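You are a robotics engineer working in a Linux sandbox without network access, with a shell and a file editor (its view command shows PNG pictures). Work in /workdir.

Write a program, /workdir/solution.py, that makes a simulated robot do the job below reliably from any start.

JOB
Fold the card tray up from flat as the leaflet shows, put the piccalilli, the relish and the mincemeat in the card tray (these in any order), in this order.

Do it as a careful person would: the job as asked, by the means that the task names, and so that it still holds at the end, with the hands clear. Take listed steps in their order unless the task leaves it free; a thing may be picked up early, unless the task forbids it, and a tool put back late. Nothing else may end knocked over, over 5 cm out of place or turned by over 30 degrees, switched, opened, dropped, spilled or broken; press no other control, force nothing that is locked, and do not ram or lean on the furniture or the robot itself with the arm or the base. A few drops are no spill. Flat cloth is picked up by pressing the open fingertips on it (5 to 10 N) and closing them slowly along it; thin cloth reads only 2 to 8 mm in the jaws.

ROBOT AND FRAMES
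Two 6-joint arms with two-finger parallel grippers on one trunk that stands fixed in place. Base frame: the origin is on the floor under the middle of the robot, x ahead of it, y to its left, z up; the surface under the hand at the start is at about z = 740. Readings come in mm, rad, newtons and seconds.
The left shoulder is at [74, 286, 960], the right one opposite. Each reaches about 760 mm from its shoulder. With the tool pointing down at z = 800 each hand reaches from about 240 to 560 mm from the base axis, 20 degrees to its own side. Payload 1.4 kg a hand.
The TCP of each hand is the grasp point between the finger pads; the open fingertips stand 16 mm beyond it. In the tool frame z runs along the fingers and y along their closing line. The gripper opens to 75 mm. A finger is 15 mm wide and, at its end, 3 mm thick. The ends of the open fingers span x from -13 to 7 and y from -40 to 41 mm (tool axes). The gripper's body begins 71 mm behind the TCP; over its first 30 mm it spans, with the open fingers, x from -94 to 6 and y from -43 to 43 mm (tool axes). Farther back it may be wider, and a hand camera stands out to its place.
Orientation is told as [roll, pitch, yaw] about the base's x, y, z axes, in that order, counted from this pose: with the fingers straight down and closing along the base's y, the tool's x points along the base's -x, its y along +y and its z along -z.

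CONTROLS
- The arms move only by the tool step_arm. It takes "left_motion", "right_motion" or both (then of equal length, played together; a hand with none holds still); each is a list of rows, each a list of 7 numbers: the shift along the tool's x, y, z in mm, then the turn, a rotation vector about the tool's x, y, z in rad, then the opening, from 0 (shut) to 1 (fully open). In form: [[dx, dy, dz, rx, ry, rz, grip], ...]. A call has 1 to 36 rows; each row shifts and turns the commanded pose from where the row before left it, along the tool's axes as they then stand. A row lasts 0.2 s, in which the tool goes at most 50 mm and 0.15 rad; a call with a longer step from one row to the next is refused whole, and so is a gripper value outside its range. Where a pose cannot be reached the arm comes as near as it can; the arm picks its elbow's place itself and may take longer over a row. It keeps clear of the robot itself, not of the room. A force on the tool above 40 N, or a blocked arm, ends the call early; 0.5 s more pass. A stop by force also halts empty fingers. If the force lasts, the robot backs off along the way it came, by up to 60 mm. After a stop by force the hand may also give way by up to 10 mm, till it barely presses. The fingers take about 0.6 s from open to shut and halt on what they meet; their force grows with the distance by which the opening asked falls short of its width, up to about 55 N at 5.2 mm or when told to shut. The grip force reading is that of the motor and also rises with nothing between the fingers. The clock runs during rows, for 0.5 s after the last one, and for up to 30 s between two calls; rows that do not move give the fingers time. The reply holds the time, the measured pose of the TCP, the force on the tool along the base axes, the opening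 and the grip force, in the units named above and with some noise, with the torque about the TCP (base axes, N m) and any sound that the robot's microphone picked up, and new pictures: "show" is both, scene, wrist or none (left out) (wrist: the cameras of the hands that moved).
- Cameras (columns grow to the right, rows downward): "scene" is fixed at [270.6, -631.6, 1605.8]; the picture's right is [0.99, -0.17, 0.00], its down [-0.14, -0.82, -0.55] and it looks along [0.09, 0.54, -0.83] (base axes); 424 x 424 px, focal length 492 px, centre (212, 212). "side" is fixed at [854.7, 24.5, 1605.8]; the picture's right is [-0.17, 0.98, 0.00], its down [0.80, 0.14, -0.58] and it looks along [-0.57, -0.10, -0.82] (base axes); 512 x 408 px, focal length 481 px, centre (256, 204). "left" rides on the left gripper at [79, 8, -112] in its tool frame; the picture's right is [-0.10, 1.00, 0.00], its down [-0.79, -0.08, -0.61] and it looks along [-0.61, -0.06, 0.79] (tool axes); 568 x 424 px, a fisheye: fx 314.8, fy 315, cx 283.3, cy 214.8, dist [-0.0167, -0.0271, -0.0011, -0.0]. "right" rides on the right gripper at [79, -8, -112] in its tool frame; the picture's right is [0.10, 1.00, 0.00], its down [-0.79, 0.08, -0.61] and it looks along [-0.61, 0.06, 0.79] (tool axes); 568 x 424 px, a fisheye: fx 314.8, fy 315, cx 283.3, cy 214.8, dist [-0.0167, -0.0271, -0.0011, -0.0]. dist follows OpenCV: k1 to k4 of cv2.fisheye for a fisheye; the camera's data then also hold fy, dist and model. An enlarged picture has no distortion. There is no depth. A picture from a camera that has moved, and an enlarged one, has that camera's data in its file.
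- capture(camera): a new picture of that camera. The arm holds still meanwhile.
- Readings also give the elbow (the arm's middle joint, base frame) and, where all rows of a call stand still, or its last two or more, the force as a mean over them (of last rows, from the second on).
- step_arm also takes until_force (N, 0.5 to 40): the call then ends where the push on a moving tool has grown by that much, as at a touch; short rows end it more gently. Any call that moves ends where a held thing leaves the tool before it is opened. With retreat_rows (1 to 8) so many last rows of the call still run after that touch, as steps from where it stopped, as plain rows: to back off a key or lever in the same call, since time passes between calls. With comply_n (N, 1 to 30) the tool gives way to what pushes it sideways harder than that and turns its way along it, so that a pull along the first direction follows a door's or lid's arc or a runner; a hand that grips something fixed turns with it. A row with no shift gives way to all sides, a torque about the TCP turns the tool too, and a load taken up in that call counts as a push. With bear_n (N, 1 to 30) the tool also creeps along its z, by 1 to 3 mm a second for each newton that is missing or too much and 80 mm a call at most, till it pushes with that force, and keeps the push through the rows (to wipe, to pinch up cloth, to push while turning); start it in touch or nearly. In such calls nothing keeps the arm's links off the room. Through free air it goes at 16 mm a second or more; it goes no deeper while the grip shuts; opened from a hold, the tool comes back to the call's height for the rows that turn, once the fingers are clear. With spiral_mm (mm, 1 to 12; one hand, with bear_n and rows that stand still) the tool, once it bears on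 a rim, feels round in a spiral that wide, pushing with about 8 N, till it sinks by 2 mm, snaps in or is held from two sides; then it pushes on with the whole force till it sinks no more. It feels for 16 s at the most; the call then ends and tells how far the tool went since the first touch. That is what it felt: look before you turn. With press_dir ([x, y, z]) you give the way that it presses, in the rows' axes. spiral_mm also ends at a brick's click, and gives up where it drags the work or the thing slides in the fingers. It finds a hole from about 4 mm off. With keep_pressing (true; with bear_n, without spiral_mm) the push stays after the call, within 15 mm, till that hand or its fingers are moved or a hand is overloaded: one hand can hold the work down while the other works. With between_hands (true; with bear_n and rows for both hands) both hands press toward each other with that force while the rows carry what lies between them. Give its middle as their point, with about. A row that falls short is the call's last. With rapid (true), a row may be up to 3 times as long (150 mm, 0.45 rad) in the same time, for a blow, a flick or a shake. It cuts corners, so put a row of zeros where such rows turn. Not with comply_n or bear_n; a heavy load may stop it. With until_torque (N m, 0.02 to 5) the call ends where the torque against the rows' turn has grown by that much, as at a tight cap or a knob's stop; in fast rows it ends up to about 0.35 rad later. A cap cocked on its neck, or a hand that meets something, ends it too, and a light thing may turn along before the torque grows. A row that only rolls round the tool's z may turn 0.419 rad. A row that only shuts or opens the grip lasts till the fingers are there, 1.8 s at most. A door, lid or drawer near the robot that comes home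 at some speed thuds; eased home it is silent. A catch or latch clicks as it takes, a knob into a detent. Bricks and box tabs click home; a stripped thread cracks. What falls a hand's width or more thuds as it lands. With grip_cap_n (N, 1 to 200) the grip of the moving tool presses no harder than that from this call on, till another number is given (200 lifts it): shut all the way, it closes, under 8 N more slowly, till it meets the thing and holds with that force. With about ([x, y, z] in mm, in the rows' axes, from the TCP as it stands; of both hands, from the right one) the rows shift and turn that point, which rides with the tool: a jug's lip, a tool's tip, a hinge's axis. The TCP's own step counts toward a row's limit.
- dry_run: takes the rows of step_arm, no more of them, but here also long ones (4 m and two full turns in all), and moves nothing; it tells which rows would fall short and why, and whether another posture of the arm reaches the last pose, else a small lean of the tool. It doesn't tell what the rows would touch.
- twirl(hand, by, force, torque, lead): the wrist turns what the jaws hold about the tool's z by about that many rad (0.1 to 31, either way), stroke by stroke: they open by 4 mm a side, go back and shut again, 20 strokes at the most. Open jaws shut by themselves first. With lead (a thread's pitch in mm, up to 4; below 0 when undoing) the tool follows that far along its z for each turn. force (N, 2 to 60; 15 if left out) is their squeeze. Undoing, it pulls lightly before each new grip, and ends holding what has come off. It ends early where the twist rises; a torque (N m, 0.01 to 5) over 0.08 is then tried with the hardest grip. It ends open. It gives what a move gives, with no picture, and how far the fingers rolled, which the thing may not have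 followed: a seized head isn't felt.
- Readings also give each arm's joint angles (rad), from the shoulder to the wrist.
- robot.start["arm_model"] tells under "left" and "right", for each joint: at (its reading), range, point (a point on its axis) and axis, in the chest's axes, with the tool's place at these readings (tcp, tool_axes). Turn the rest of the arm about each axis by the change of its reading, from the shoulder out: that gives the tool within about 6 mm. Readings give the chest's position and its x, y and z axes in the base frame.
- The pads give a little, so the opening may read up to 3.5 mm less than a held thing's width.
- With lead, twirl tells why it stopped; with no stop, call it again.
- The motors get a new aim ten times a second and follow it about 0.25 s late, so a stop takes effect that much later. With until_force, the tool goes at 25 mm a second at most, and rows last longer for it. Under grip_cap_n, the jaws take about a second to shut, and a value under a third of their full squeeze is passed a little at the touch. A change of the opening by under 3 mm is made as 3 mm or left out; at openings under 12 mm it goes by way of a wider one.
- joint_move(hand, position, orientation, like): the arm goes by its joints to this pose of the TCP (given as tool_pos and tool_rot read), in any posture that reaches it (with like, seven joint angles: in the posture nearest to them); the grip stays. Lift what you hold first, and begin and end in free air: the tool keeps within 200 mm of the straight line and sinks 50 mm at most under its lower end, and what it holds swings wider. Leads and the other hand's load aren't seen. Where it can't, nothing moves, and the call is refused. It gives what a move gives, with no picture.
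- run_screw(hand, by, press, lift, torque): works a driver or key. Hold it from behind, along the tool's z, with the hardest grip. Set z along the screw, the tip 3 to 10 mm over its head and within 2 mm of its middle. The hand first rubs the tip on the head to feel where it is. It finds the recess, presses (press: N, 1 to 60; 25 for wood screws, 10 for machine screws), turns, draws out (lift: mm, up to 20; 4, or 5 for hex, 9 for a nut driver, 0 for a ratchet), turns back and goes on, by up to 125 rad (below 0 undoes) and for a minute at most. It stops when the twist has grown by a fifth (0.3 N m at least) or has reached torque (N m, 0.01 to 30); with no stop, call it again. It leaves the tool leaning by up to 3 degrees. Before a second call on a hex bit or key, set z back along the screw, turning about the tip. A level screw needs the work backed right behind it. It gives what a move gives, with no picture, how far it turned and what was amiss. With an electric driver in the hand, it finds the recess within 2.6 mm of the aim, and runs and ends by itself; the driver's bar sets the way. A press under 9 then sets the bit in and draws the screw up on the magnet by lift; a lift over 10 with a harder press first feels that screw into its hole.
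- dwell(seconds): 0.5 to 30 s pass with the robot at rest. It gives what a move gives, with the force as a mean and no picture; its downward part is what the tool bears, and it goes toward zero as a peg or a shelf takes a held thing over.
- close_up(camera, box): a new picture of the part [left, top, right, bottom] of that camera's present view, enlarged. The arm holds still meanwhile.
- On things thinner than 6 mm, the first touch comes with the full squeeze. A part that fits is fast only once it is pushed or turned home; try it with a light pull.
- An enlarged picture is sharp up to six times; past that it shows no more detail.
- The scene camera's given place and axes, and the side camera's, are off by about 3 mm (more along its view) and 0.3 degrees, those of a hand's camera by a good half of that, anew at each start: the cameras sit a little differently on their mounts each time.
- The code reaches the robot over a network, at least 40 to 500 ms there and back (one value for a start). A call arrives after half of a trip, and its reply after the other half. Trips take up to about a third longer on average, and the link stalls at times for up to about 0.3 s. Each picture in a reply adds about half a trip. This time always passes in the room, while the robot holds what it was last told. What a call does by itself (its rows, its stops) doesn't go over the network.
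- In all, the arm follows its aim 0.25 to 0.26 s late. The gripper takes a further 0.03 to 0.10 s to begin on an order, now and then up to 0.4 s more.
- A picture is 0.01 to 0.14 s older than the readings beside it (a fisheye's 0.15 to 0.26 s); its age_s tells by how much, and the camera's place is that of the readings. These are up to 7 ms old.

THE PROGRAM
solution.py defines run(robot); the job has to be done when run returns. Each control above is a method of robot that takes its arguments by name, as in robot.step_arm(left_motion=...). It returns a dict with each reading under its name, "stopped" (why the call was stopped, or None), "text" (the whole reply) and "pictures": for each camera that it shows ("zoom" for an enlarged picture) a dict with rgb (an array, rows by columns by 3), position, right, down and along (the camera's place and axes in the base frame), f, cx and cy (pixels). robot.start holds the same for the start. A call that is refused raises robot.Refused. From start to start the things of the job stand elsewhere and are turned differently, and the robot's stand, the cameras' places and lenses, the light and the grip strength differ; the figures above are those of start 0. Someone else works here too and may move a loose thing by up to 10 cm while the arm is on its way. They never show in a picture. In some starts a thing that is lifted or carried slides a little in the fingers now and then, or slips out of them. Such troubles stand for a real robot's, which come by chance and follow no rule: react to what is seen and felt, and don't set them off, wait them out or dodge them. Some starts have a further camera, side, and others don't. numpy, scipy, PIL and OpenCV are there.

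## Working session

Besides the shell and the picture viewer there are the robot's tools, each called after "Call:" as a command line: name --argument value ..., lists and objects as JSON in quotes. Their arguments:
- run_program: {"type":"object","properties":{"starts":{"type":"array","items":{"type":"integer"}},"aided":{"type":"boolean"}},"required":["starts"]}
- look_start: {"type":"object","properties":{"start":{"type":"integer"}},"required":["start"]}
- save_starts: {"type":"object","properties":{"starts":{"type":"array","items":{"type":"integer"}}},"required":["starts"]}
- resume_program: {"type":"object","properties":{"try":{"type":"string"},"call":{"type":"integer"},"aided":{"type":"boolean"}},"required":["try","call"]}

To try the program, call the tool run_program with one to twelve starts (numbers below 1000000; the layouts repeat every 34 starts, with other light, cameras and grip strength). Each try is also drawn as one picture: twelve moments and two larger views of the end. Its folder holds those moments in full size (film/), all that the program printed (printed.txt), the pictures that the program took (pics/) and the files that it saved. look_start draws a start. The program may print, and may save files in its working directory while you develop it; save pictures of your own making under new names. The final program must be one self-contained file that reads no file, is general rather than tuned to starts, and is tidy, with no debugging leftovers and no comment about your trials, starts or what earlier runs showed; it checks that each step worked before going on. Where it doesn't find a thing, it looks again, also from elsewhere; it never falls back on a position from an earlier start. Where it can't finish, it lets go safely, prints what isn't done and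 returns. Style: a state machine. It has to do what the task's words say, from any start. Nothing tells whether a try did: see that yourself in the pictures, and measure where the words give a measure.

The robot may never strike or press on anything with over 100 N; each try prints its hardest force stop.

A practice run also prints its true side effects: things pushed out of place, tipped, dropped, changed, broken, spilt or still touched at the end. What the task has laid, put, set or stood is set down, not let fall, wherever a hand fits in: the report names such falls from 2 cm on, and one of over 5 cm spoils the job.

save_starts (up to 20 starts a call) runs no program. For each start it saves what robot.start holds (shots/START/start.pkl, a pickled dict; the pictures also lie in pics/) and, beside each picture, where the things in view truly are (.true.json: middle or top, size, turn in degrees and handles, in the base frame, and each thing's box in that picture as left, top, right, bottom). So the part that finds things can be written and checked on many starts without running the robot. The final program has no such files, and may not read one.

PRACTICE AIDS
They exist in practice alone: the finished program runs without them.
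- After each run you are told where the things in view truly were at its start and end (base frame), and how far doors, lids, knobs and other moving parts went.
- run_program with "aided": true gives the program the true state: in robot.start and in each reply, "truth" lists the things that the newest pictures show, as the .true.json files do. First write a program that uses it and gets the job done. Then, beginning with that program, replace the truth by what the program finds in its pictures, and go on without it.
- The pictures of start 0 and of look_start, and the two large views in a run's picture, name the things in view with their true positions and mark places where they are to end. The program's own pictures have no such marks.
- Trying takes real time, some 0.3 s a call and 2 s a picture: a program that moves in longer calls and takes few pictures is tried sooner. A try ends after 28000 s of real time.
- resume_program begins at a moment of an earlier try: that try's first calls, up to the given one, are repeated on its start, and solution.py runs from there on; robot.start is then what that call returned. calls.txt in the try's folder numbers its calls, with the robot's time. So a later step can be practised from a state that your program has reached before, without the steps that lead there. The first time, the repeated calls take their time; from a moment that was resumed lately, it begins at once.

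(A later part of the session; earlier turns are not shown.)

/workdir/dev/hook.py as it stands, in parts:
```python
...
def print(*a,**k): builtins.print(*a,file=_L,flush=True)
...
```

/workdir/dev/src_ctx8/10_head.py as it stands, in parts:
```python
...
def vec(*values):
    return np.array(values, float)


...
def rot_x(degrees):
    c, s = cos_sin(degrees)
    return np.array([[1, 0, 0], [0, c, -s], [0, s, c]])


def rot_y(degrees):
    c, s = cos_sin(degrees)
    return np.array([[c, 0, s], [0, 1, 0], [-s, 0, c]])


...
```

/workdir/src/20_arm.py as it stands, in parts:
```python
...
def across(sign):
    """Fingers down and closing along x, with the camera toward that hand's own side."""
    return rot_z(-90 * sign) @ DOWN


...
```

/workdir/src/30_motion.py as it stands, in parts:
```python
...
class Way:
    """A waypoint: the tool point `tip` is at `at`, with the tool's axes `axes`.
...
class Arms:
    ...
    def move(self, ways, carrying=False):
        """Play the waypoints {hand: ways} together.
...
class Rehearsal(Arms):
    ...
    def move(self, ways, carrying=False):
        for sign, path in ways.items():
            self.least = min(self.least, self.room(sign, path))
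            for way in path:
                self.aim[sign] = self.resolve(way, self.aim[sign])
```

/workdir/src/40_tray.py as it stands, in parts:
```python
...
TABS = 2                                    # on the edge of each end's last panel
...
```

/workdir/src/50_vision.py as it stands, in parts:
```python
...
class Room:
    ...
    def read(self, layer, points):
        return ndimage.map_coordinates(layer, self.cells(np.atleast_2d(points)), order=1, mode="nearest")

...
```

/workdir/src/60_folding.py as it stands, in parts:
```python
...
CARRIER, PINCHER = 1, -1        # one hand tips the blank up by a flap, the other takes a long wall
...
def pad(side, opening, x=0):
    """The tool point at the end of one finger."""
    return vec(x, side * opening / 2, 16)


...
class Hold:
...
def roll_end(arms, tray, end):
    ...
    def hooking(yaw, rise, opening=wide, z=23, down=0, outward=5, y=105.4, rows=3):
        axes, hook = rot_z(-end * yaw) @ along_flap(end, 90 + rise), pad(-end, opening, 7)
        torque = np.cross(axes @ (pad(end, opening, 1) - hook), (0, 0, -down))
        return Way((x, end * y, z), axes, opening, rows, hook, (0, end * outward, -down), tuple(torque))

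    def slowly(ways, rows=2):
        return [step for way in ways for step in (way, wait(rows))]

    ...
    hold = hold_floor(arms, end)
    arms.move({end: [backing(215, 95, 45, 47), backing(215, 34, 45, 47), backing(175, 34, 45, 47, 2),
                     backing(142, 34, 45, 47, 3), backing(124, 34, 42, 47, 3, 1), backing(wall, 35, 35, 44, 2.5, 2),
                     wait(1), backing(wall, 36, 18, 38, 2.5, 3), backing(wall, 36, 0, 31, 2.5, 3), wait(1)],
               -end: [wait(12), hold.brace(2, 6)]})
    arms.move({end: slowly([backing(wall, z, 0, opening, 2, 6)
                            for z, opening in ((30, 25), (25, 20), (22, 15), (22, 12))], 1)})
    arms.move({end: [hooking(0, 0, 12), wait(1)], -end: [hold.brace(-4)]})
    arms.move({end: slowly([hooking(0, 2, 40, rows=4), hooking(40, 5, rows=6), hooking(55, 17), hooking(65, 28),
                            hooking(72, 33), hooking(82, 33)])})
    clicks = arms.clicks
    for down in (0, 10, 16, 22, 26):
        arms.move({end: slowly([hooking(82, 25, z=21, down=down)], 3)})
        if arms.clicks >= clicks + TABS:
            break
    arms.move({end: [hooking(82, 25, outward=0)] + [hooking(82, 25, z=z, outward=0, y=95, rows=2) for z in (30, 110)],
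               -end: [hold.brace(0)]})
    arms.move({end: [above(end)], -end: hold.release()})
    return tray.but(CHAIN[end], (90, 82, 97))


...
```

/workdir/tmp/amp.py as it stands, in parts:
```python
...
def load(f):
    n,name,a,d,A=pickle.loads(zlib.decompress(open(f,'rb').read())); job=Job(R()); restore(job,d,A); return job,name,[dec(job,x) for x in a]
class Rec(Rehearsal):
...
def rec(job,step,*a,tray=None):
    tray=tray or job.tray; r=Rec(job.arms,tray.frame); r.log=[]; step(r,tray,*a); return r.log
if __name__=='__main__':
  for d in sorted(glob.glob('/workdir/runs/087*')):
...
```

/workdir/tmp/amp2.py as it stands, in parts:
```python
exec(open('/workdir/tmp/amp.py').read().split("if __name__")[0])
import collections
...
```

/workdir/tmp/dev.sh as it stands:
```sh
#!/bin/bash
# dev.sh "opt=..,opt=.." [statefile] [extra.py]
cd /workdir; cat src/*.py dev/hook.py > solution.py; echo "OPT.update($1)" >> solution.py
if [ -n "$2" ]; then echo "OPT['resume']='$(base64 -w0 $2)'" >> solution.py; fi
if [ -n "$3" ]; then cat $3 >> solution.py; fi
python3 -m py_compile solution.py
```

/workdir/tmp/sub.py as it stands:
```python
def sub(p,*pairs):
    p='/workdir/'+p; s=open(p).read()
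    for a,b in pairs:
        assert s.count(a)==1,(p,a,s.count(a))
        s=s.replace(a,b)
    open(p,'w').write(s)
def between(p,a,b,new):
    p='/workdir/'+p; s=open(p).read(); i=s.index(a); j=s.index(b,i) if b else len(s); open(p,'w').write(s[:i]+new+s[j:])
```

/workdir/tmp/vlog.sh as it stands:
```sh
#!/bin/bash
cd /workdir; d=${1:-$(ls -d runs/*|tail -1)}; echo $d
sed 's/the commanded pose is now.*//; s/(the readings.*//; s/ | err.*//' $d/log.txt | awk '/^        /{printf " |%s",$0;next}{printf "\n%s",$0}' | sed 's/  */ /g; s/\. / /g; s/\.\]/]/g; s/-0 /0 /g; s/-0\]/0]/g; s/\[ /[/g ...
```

Call:
resume_program --try "087_start7" --call 340 --aided true

```text
start 7: the program ran to its end; ended at 839 s after 37 calls; force stops 0; side effects: none; picture: runs/091_start7/film.png
truly, at the start (base frame, mm): card tray middle [489.0, 8.0, 741.0], turned -70.0 degrees; piccalilli middle [404.0, 315.0, 775.0], turned -156.0 degrees; card tray inside top [493.0, 10.0, 743.0], turned -70.0 degrees; relish middle [466.0, -335.0, 775.0], turned 153.0 degrees; mincemeat middle [591.0, -222.0, 775.0], turned 137.0 degrees; card tray left front ear middle [370.0, 109.0, 741.0], turned to -0.0 degrees (shut 90.0, open 0.0); card tray left wall top middle [434.0, 164.0, 741.0], turned to -0.0 degrees (shut 90.0, open 0.0); card tray left inner wall middle [425.0, 189.0, 741.0], turned to -0.0 degrees (shut 90.0, open 0.0); card tray left outer wall middle [444.0, 138.0, 741.0], turned to 0.0 degrees (shut 90.0, open 0.0); card tray right front ear middle [460.0, -145.0, 741.0], turned to 0.0 degrees (shut 90.0, open 0.0); card tray front wall middle [413.0, -19.0, 741.0], turned to -0.0 degrees (shut 90.0, open 0.0); card tray left back ear middle [519.0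, 161.0, 741.0], turned to 0.0 degrees (shut 90.0, open 0.0); card tray right outer wall middle [535.0, -121.0, 741.0], turned to 0.0 degrees (shut 90.0, open 0.0); card tray right wall top middle [545.0, -147.0, 741.0], turned to -0.0 degrees (shut 90.0, open 0.0); card tray right inner wall middle [554.0, -172.0, 741.0], turned to -0.0 degrees (shut 90.0, open 0.0); card tray back wall middle [566.0, 35.0, 741.0], turned to -0.0 degrees (shut 90.0, open 0.0)
truly, at the end (base frame, mm): card tray middle [387.0, -18.0, 741.0], turned -99.0 degrees; piccalilli middle [413.0, 407.0, 775.0], turned -157.0 degrees; card tray inside top [391.0, -18.0, 743.0], turned -99.0 degrees; relish middle [540.0, -309.0, 775.0], turned 139.0 degrees; mincemeat middle [520.0, -413.0, 775.0], turned 63.0 degrees; card tray right inner wall middle [368.0, -135.0, 791.0], turned to 76.5 degrees (shut 90.0, open 0.0); card tray left wall top middle [404.0, 91.0, 790.0], turned to 86.6 degrees (shut 90.0, open 0.0); card tray right wall top middle [364.0, -158.0, 783.0], turned to 38.8 degrees (shut 90.0, open 0.0); card tray left outer wall middle [405.0, 95.0, 766.0], turned to 89.4 degrees (shut 90.0, open 0.0); card tray left inner wall middle [404.0, 88.0, 766.0], turned to 92.6 degrees (shut 90.0, open 0.0); card tray left back ear middle [437.0, 86.0, 765.0], turned to 89.5 degrees (shut 90.0, open 0.0); card tray right outer wall middle [366.0, -144.0, 761.0], turned to 52.3 degrees (shut 90.0, open 0.0); card tray left front ear middle [372.0, 96.0, 765.0], turned to 89.5 degrees (shut 90.0, open 0.0); card tray right front ear middle [337.0, -121.0, 765.0], turned to 88.6 degrees (shut 90.0, open 0.0); card tray right back ear middle [402.0, -132.0, 765.0], turned to 87.5 degrees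 (shut 90.0, open 0.0); card tray back wall middle [443.0, -27.0, 766.0], turned to 88.0 degrees (shut 90.0, open 0.0)
truly, parts that move: card tray left front ear turns from 90 (shut) to 0 (open) degrees: -0 at the start, -12.4 to 164.2 on the way, 89.5 at the end; card tray left wall top turns from 90 (shut) to 0 (open) degrees: -0 at the start, -0.3 to 88.2 on the way, 86.6 at the end; card tray left inner wall turns from 90 (shut) to 0 (open) degrees: -0 at the start, -0 to 125.4 on the way, 92.6 at the end; card tray left outer wall turns from 90 (shut) to 0 (open) degrees: 0 at the start, -0.3 to 90.6 on the way, 89.4 at the end; card tray right front ear turns from 90 (shut) to 0 (open) degrees: 0 at the start, -12.4 to 166.4 on the way, 88.6 at the end; card tray front wall turns from 90 (shut) to 0 (open) degrees: -0 at the start, -0 to 140.5 on the way, 88.2 at the end; card tray left back ear turns from 90 (shut) to 0 (open) degrees: 0 at the start, -12.6 to 145.9 on the way, 89.5 at the end; card tray right outer wall turns from 90 (shut) to 0 (open) degrees: 0 at the start, -0.4 to 90.7 on the way, 52.3 at the end
```

```bash
cd /workdir; tmp/vlog.sh | sed 's/ L 89 8[0-9] 9[0-9]//' | tail -n +5
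```

```text
 #344 l [-11 45 108] e[-1 1 -2] F[2 -1 1] w0 g35 | 386,-15,-10 W 88 88 E 90 90 88 88 R 35 1 54
 #346 l [-10 41 5] e[0 -3 11] F[2 -5 -12] w0 g35 | 386,-16,-10 W 88 88 E 90 90 88 88 R 35 1 54 t1
 #348 l [-5 41 5] e[6 0 0] F[-3 1 -18] w0 g34 | 386,-16,-10 W 87 88 E 89 90 88 88 R 35 1 54
 #350 r [-19 -114 38] e[1 3 2] F[2 4 -5] w30 g2 l [-6 42 4] e[5 0 0] F[-1 -2 -18] w0 g35 | 386,-16,-10 W 87 88 E 90 90 90 90 R 90 10 113
 #352 r [-14 -110 26] e[6 7 4] F[-2 0 -12] w15 g22 | 386,-16,-10 W 87 88 E 90 90 90 90 R 91 25 135
 #354 r [-22 -100 26] e[-2 5 3] F[2 -8 1] w14 g16 l [-7 43 4] e[4 1 -1] F[2 5 -18] w0 g34 | 386,-16,-10 W 87 88 E 90 90 90 90 R 91 32 132
 #356 r [-21 -104 23] e[-1 1 0] F[1 -6 0] w66 g1 | 387,-17,-10 W 87 88 E 90 90 90 90 R 91 50 125
 #358 r [-20 -106 26] e[0 -1 5] F[3 -6 -6] w66 g0 | 387,-17,-9 W 87 88 E 90 90 90 90 R 91 51 124
 #360 r [-20 -105 25] e[0 0 4] F[-1 -8 -16] w66 g0 | 387,-17,-9 W 87 88 E 90 90 90 90 R 91 54 122
 #362 r [-19 -105 25] e[1 1 4] F[-5 -9 -24] w67 g2 | 387,-17,-9 W 87 88 E 90 90 90 90 R 90 70 109
 #364 r [-20 -106 23] e[0 -1 2] F[-7 -8 -24] w67 g6 | 387,-17,-9 W 87 88 E 90 90 90 90 R 90 70 109
 #366 r [-21 -109 22] e[-1 -3 1] F[-9 -4 -25] w67 g6 | 387,-17,-9 W 87 88 E 90 90 90 90 R 90 70 109
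 #368 r [-21 -99 109] e[-1 -4 -1] F[0 1 4] w66 g0 l [-4 42 5] e[6 0 0] F[-1 1 -19] w0 g35 | 387,-17,-9 W 88 88 E 90 90 88 89 R 90 39 76
 #370 r [4 -223 141] e[4 -3 1] F[-4 -1 0] w66 g0 l [0 218 141] e[0 -2 1] F[2 0 0] w0 g35 | 387,-18,-9 W 88 88 E 90 90 88 89 R 52 39 76
 true 387,-18,-9 W 88 88 E 90 90 88 89 R 52 39 76
@377 t839 roll_end -1
Not done: the tray is not folded and locked; 3 of the jars are not in the tray
end #377 t839 clicks 2
```

```bash
cd /workdir; cat > tmp/e.py <<'E'
exec(open('/workdir/tmp/sub.py').read())
between('src/60_folding.py',"    clicks = arms.clicks\n    for down in (0, 10","    arms.move({end: [hooking(82, 25, outward=0)]",'''    clicks = arms.clicks
    for outward, down in itertools.product((5, 7, 8), (0, 10, 16, 22)):
        eased = [] if down else [hooking(82, 33, outward=outward)]
        arms.move({end: slowly(eased + [hooking(82, 25, z=21, down=down, outward=outward)], 3)})
        if arms.clicks >= clicks + TABS:
            break
''')
sub('src/60_folding.py',("hooking(65, 28),\n                            hooking(72, 33), hooking(82, 33)])})","hooking(65, 28),\n                            hooking(72, 33)])})"))
E
python3 tmp/e.py;  tmp/dev.sh "verbose=('roll_end',),once=('roll_end',),no_recover=True,stop=('press_end',)" runs/087_start7/state340.pkl
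```

```text
(no output)
```

Call:
resume_program --try "087_start7" --call 340 --aided true

```text
start 7: the program ran to its end; ended at 845 s after 41 calls; force stops 0; side effects: none; picture: runs/092_start7/film.png
truly, at the start (base frame, mm): card tray middle [489.0, 8.0, 741.0], turned -70.0 degrees; piccalilli middle [404.0, 315.0, 775.0], turned -156.0 degrees; card tray inside top [493.0, 10.0, 743.0], turned -70.0 degrees; relish middle [466.0, -335.0, 775.0], turned 153.0 degrees; mincemeat middle [591.0, -222.0, 775.0], turned 137.0 degrees; card tray left front ear middle [370.0, 109.0, 741.0], turned to -0.0 degrees (shut 90.0, open 0.0); card tray left wall top middle [434.0, 164.0, 741.0], turned to -0.0 degrees (shut 90.0, open 0.0); card tray left inner wall middle [425.0, 189.0, 741.0], turned to -0.0 degrees (shut 90.0, open 0.0); card tray left outer wall middle [444.0, 138.0, 741.0], turned to 0.0 degrees (shut 90.0, open 0.0); card tray right front ear middle [460.0, -145.0, 741.0], turned to 0.0 degrees (shut 90.0, open 0.0); card tray front wall middle [413.0, -19.0, 741.0], turned to -0.0 degrees (shut 90.0, open 0.0); card tray left back ear middle [519.0, 161.0, 741.0], turned to 0.0 degrees (shut 90.0, open 0.0); card tray right outer wall middle [535.0, -121.0, 741.0], turned to 0.0 degrees (shut 90.0, open 0.0); card tray right wall top middle [545.0, -147.0, 741.0], turned to -0.0 degrees (shut 90.0, open 0.0); card tray right inner wall middle [554.0, -172.0, 741.0], turned to -0.0 degrees (shut 90.0, open 0.0); card tray back wall middle [566.0, 35.0, 741.0], turned to -0.0 degrees (shut 90.0, open 0.0)
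truly, at the end (base frame, mm): card tray middle [387.0, -18.0, 741.0], turned -99.0 degrees; piccalilli middle [413.0, 407.0, 775.0], turned -157.0 degrees; card tray inside top [391.0, -19.0, 743.0], turned -99.0 degrees; relish middle [540.0, -309.0, 775.0], turned 139.0 degrees; mincemeat middle [520.0, -413.0, 775.0], turned 63.0 degrees; card tray left wall top middle [404.0, 91.0, 790.0], turned to 86.6 degrees (shut 90.0, open 0.0); card tray right wall top middle [370.0, -127.0, 790.0], turned to 79.2 degrees (shut 90.0, open 0.0); card tray left outer wall middle [404.0, 94.0, 766.0], turned to 89.4 degrees (shut 90.0, open 0.0); card tray left inner wall middle [403.0, 87.0, 766.0], turned to 92.6 degrees (shut 90.0, open 0.0); card tray right outer wall middle [370.0, -131.0, 766.0], turned to 89.5 degrees (shut 90.0, open 0.0); card tray right inner wall middle [371.0, -124.0, 767.0], turned to 99.8 degrees (shut 90.0, open 0.0); card tray back wall middle [443.0, -27.0, 766.0], turned to 89.2 degrees (shut 90.0, open 0.0); card tray front wall middle [331.0, -10.0, 766.0], turned to 89.3 degrees (shut 90.0, open 0.0); leaflet middle [747.0, -42.0, 873.0], turned -88.0 degrees
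truly, parts that move: card tray left front ear turns from 90 (shut) to 0 (open) degrees: -0 at the start, -0 to 89.5 on the way, 89.5 at the end; card tray left wall top turns from 90 (shut) to 0 (open) degrees: -0 at the start, -0 to 86.6 on the way, 86.6 at the end; card tray left inner wall turns from 90 (shut) to 0 (open) degrees: -0 at the start, -0 to 92.6 on the way, 92.6 at the end; card tray left outer wall turns from 90 (shut) to 0 (open) degrees: 0 at the start, 0 to 89.4 on the way, 89.4 at the end; card tray right front ear turns from 90 (shut) to 0 (open) degrees: 0 at the start, 0 to 90.2 on the way, 89.5 at the end; card tray front wall turns from 90 (shut) to 0 (open) degrees: -0 at the start, -0 to 89.3 on the way, 89.3 at the end; card tray left back ear turns from 90 (shut) to 0 (open) degrees: 0 at the start, 0 to 89.5 on the way, 89.5 at the end; card tray right outer wall turns from 90 (shut) to 0 (open) degrees: 0 at the start, 0 to 90.7 on the way, 89.5 at the end
```

```bash
cd /workdir; tmp/vlog.sh | sed 's/ L 89 8[0-9] 9[0-9]//' | tail -n +8
```

```text
 #350 r [-18 -113 39] e[2 4 3] F[1 2 -5] w30 g1 l [-10 43 4] e[1 1 -2] F[3 -3 -18] w0 g35 | 386,-16,-10 W 88 88 E 90 90 90 90 R 90 10 112
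 #352 r [-14 -110 27] e[6 7 5] F[-2 -1 -12] w15 g22 | 386,-16,-10 W 88 88 E 90 90 90 90 R 91 25 135
 #354 r [-26 -101 26] e[-6 4 3] F[6 -7 -1] w14 g16 l [-4 42 5] e[7 1 0] F[-3 5 -18] w0 g35 | 386,-16,-10 W 88 88 E 90 90 90 90 R 91 32 132
 #356 r [-20 -102 24] e[0 3 1] F[1 -8 -2] w66 g1 | 386,-17,-10 W 88 88 E 90 90 90 90 R 91 46 127
 #358 r [-20 -106 26] e[0 0 5] F[3 -6 -6] w66 g0 | 387,-18,-9 W 88 88 E 90 90 90 90 R 91 50 124
 #360 r [-20 -104 25] e[0 1 4] F[-2 -9 -16] w66 g0 | 387,-18,-9 W 88 88 E 90 90 90 90 R 91 53 123
 #362 r [-20 -107 24] e[0 -2 3] F[-3 -6 -23] w67 g2 | 387,-18,-9 W 88 88 E 90 90 90 90 R 90 70 108
 #364 r [-20 -106 23] e[0 -1 2] F[-7 -8 -25] w67 g5 | 387,-18,-9 W 88 88 E 90 90 90 90 R 90 70 108
 #366 r [-20 -108 24] e[0 -3 3] F[3 -8 -4] w66 g0 | 388,-18,-9 W 88 88 E 90 90 90 90 R 90 67 113
 #368 r [-21 -109 24] e[-1 -4 3] F[-1 -7 -12] w66 g1 | 388,-18,-9 W 88 88 E 90 90 90 90 R 90 67 112
 #370 step_arm heard: click, click
 #370 r [-19 -105 23] e[1 0 2] F[-5 -11 -19] w67 g1 | 388,-18,-9 W 88 88 E 90 90 90 90 R 90 81 100
 #372 r [-19 -100 109] e[1 -5 -1] F[0 1 3] w66 g0 l [-5 43 4] e[6 1 -1] F[0 0 -18] w0 g35 | 388,-18,-9 W 89 89 E 90 90 90 90 R 90 79 100
 #374 r [5 -223 141] e[5 -3 1] F[-4 -1 0] w66 g0 l [6 218 141] e[6 -2 1] F[-7 1 -1] w0 g36 | 387,-18,-9 W 89 89 E 90 90 90 90 R 90 79 100
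 true 387,-18,-9 W 89 89 E 90 90 90 90 R 90 79 100
@381 t844 press_end -1
Not done: the tray is not folded and locked; 3 of the jars are not in the tray
end #381 t844 clicks 4
```

```bash
cd /workdir; cat > tmp/amp3.py <<'E'
exec(open('/workdir/tmp/amp.py').read().split("if __name__")[0])
def loud(job,sign,way,frame):
    r=Rec(job.arms,frame); r.log=[]; r.move({sign:[way]}); return r.log[0]
for run,n in (('8',148),('20',178),('16',115)):
    job,name,a=load('/workdir/runs/087_start%s/state%03d.pkl'%(run,n)); fr=job.tray.frame; fr=replace(fr,x=fr.x+6)
    side=-1
    for y in (-15,-40,-60,-80):
        s=''
        for slant in (10,14,18,22,26):
            axes=rot_y(-side*35)@rot_x(-PINCHER*slant)@across(PINCHER)
            w=Way(vec(0,y,6),axes,26,3,pad(-side*PINCHER,26,7),(1,0,-19)); l=loud(job,-1,w,fr); s+=' %3.0f/%3d(J4 %d)'%(l[0],l[3],l[4][3])
        print(run,y,s)
job,name,a=load('/workdir/runs/087_start21/state175.pkl'); L=rec(job,*a)
for l in L:
    if l[1]==1: print('%.0f'%l[0],l[2],l[3],l[4])
E
python3 tmp/amp3.py
```

```text
8 -15  1737/ -2(J4 96)  61/ 32(J4 83)  44/ 67(J4 75)  38/102(J4 68)  34/119(J4 62)
8 -40   52/ 43(J4 84)  42/ 75(J4 78)  37/ 96(J4 72)  34/111(J4 66)  33/126(J4 61)
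8 -60   41/ 76(J4 80)  37/ 91(J4 75)  34/104(J4 70)  33/117(J4 65)  32/130(J4 60)
8 -80   37/ 87(J4 77)  34/ 99(J4 73)  33/111(J4 69)  32/122(J4 64)  31/133(J4 60)
20 -15  119/ 12(J4 90)  51/ 46(J4 80)  40/ 80(J4 73)  36/107(J4 67)  34/124(J4 60)
20 -40   46/ 57(J4 82)  39/ 86(J4 75)  36/101(J4 70)  33/116(J4 65)  32/130(J4 59)
20 -60   39/ 82(J4 78)  35/ 96(J4 73)  34/109(J4 68)  32/121(J4 64)  31/134(J4 59)
20 -80   35/ 93(J4 75)  33/104(J4 71)  32/115(J4 67)  31/126(J4 63)  31/136(J4 59)
16 -15   49/ 50(J4 78)  40/ 86(J4 71)  35/113(J4 64)  33/131(J4 58)  32/148(J4 51)
16 -40   38/ 93(J4 73)  35/109(J4 67)  33/124(J4 62)  32/139(J4 56)  31/154(J4 51)
16 -60   35/104(J4 70)  33/118(J4 65)  32/131(J4 60)  31/144(J4 55)  30/157(J4 50)
16 -80   33/113(J4 68)  32/125(J4 63)  31/136(J4 59)  30/148(J4 55)  30/160(J4 50)
19 86.0 79 [-14.  33.  81.  65.  -0.  -5.]
31 28.5 49 [-27.  57.  52.  74.   1.  44.]
25 43.5 89 [-27.  60.  61.  62.   1.  44.]
22 60.5 103 [-28.  55.  70.  58.   1.  43.]
22 60.5 103 [-28.  55.  70.  58.   1.  43.]
23 59.1 98 [-28.  55.  69.  59.   1.  25.]
23 58.3 100 [-28.  55.  68.  59.   1.   8.]
23 58.2 102 [-27.  55.  68.  59.   1.  -9.]
23 58.9 105 [-27.  55.  69.  59.   1. -26.]
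23 60.3 108 [-27.  55.  69.  59.   1. -43.]
23 62.2 112 [-27.  54.  70.  58.   1. -61.]
23 64.5 114 [-27.  54.  71.  58.   1. -78.]
22 66.9 76 [-27.  53.  73.  57.   1. -96.]
22 66.9 76 [-27.  53.  73.  57.   1. -96.]
21 63.1 105 [-27.  54.  71.  58.   1. -68.]
22 60.7 103 [-27.  55.  70.  58.   1. -48.]
22 59.0 102 [-27.  55.  69.  59.   1. -28.]
22 58.4 101 [-27.  55.  69.  59.   1. -16.]
22 58.4 101 [-27.  55.  69.  59.   1. -16.]
22 58.4 101 [-27.  55.  69.  59.   1. -16.]
25 42.8 62 [-27.  52.  60.  70.   1. -16.]
19 86.0 79 [-14.  33.  81.  65.  -0.  -5.]
```

```bash
cd /workdir; tmp/vlog.sh runs/087_start21 | sed -n '/fold_ear 1 1/,/fold_ear 1 -1/p' | sed 's/ L 0 .*//' | cut -c1-130 | head -34; sed -n '/fold_ear 1 1/,/fold_ear 1 -1/p' runs/087_start21/log.txt | head -5
```

```text
@175 t430 fold_ear 1 1
 #176 l [-4.2 221 140.2] e[-4.2 1 0.2] F[5 1 1] w44.9 g0 | 381,-9,-10 W 82 83 E 0 0 0 0
 #178 r [-6.6 -138.9 109 ] e[3.4 4.1 -1 ] F[-5 -3 0] w0.0 g43 | 381,-9,-10 W 82 83 E 0 0 0 0
 #180 r [-9.9 -139.3 39 ] e[0.1 3.7 1 ] F[0 0 -2] w0.0 g42 | 381,-9,-10 W 82 83 E 0 0 0 0
 #182 r [-10.1 -140.1 12.9] e[-0.1 2.9 -0.1] F[1 0 -2] w0.0 g42 | 381,-9,-10 W 82 83 E 0 0 0 0
 #184 r [-12.6 -139.8 3 ] e[-2.6 3.2 9 ] F[0 2 -19] w0.0 g43 | 381,-9,-10 W 82 83 E 0 0 0 0
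 #186 r [-10.5 -139.1 3 ] e[2.1 0.7 0 ] F[-2 1 -19] w0.0 g42 | 381,-9,-10 W 82 83 E 0 0 0 0
 #188 l [58.6 149.5 86 ] e[-7.5 3.6 1.1] F[11 -2 0] w44.9 g0 | 381,-9,-10 W 82 83 E 0 0 0 0
 #190 l [61.9 148 28.2] e[0 2.1 3.1] F[0 0 -3] w44.9 g0 | 381,-9,-10 W 82 83 E 0 0 0 0
 #192 l [47.5 141.2 25.9] e[5.1 -0.6 -1.4] F[-7 2 0] w2.0 g56 | 384,-8,-11 W 86 83 E 29 0 0 0
 #194 l [35.8 133.3 27.1] e[2.2 -2 -1.1] F[-6 2 -1] w2.0 g55 | 384,-8,-11 W 85 83 E 46 0 0 0
 #196 l [31 124.3 26.9] e[3.8 -2.1 -2.1] F[-8 2 1] w2.0 g56 | 384,-8,-11 W 85 83 E 64 0 0 0
 #198 l [18.4 116.5 26.9] e[-5.5 0.5 -2.4] F[4 -2 2] w2.0 g56 | 384,-8,-11 W 85 83 E 81 0 0 0
 #200 l [27.6 101.4 26.8] e[3.9 -3.5 -2.5] F[-7 1 3] w2.0 g56 | 384,-8,-11 W 85 83 E 99 0 0 0
 #202 l [28.9 90.7 27.2] e[2 -3.8 -1.7] F[-3 1 3] w2.3 g56 | 384,-8,-11 W 85 83 E 116 0 0 0
 #204 l [31.3 82.1 25.9] e[-1.7 -3.3 -2.4] F[3 0 3] w2.3 g56 | 384,-8,-11 W 85 83 E 133 0 0 0
 #206 l [42.8 75.5 25.8] e[1.3 -3.1 -1.5] F[-4 1 1] w2.3 g55 | 384,-8,-11 W 84 83 E 145 0 0 0
 #208 l [27.6 80.3 26.8] e[-24.2 5.6 0.7] F[1 0 -3] w3.2 g56 | 377,-5,-6 W 82 83 E 147 0 0 0
 #210 l [26.9 81.1 26.6] e[-24.8 6.3 0.4] F[2 -1 -2] w3.2 g56 | 377,-5,-6 W 82 83 E 147 0 0 0
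 #212 l [17.8 86.7 27.8] e[-18.3 4.2 -0.2] F[7 -1 1] w2.3 g55 | 378,-5,-6 W 81 83 E 136 0 0 0
 #214 l [8 97.6 30.2] e[-20.1 5.6 1.4] F[10 -2 -1] w2.0 g56 | 379,-5,-7 W 81 83 E 117 0 0 0
 #216 l [3.9 109.2 31.5] e[-20 5.4 2.2] F[11 -2 1] w2.0 g56 | 380,-5,-7 W 82 83 E 97 0 0 0
 #218 l [11.6 115 31.2] e[-11.8 3.7 1.8] F[1 -1 1] w2.0 g56 | 381,-5,-7 W 82 83 E 85 0 0 0
 #220 l [25.5 111.2 26.4] e[2.1 0 -2.9] F[-5 2 2] w24.1 g0 | 381,-5,-7 W 82 83 E 85 0 0 0
 #222 l [26.6 113.4 85.9] e[-0.9 2.1 -3.3] F[0 0 2] w24.1 g0 | 381,-5,-7 W 82 83 E 85 0 0 0
 #224 l [3.4 220.4 138.2] e[3.4 0.4 -1.8] F[-6 1 -1] w24.1 g0 r [3.8 -217.7 138.1] e[3.8 2.3 -1.9] F[-5 -2 -1] w0.0 g43 | 381,-5,-
 true 381,-5,-7 W 82 83 E 85 0 0 0
@231 t481 fold_ear 1 -1
@175 t430 fold_ear 1 1
   #176 l [ -4.2 221.  140.2] e[-4.2  1.   0.2] F[5. 1. 1.] w44.9 g0 
        381,-9,-10.0 W 82 83 E -0 0 -0 -0 L 0 -0 54 R 0 -0 53 t0
   #178 r [  -6.6 -138.9  109. ] e[ 3.4  4.1 -1. ] F[-5. -3. -0.] w0.0 g43 
        381,-9,-10.0 W 82 83 E -0 0 -0 -0 L 0 -0 54 R 0 -0 53 t0
```

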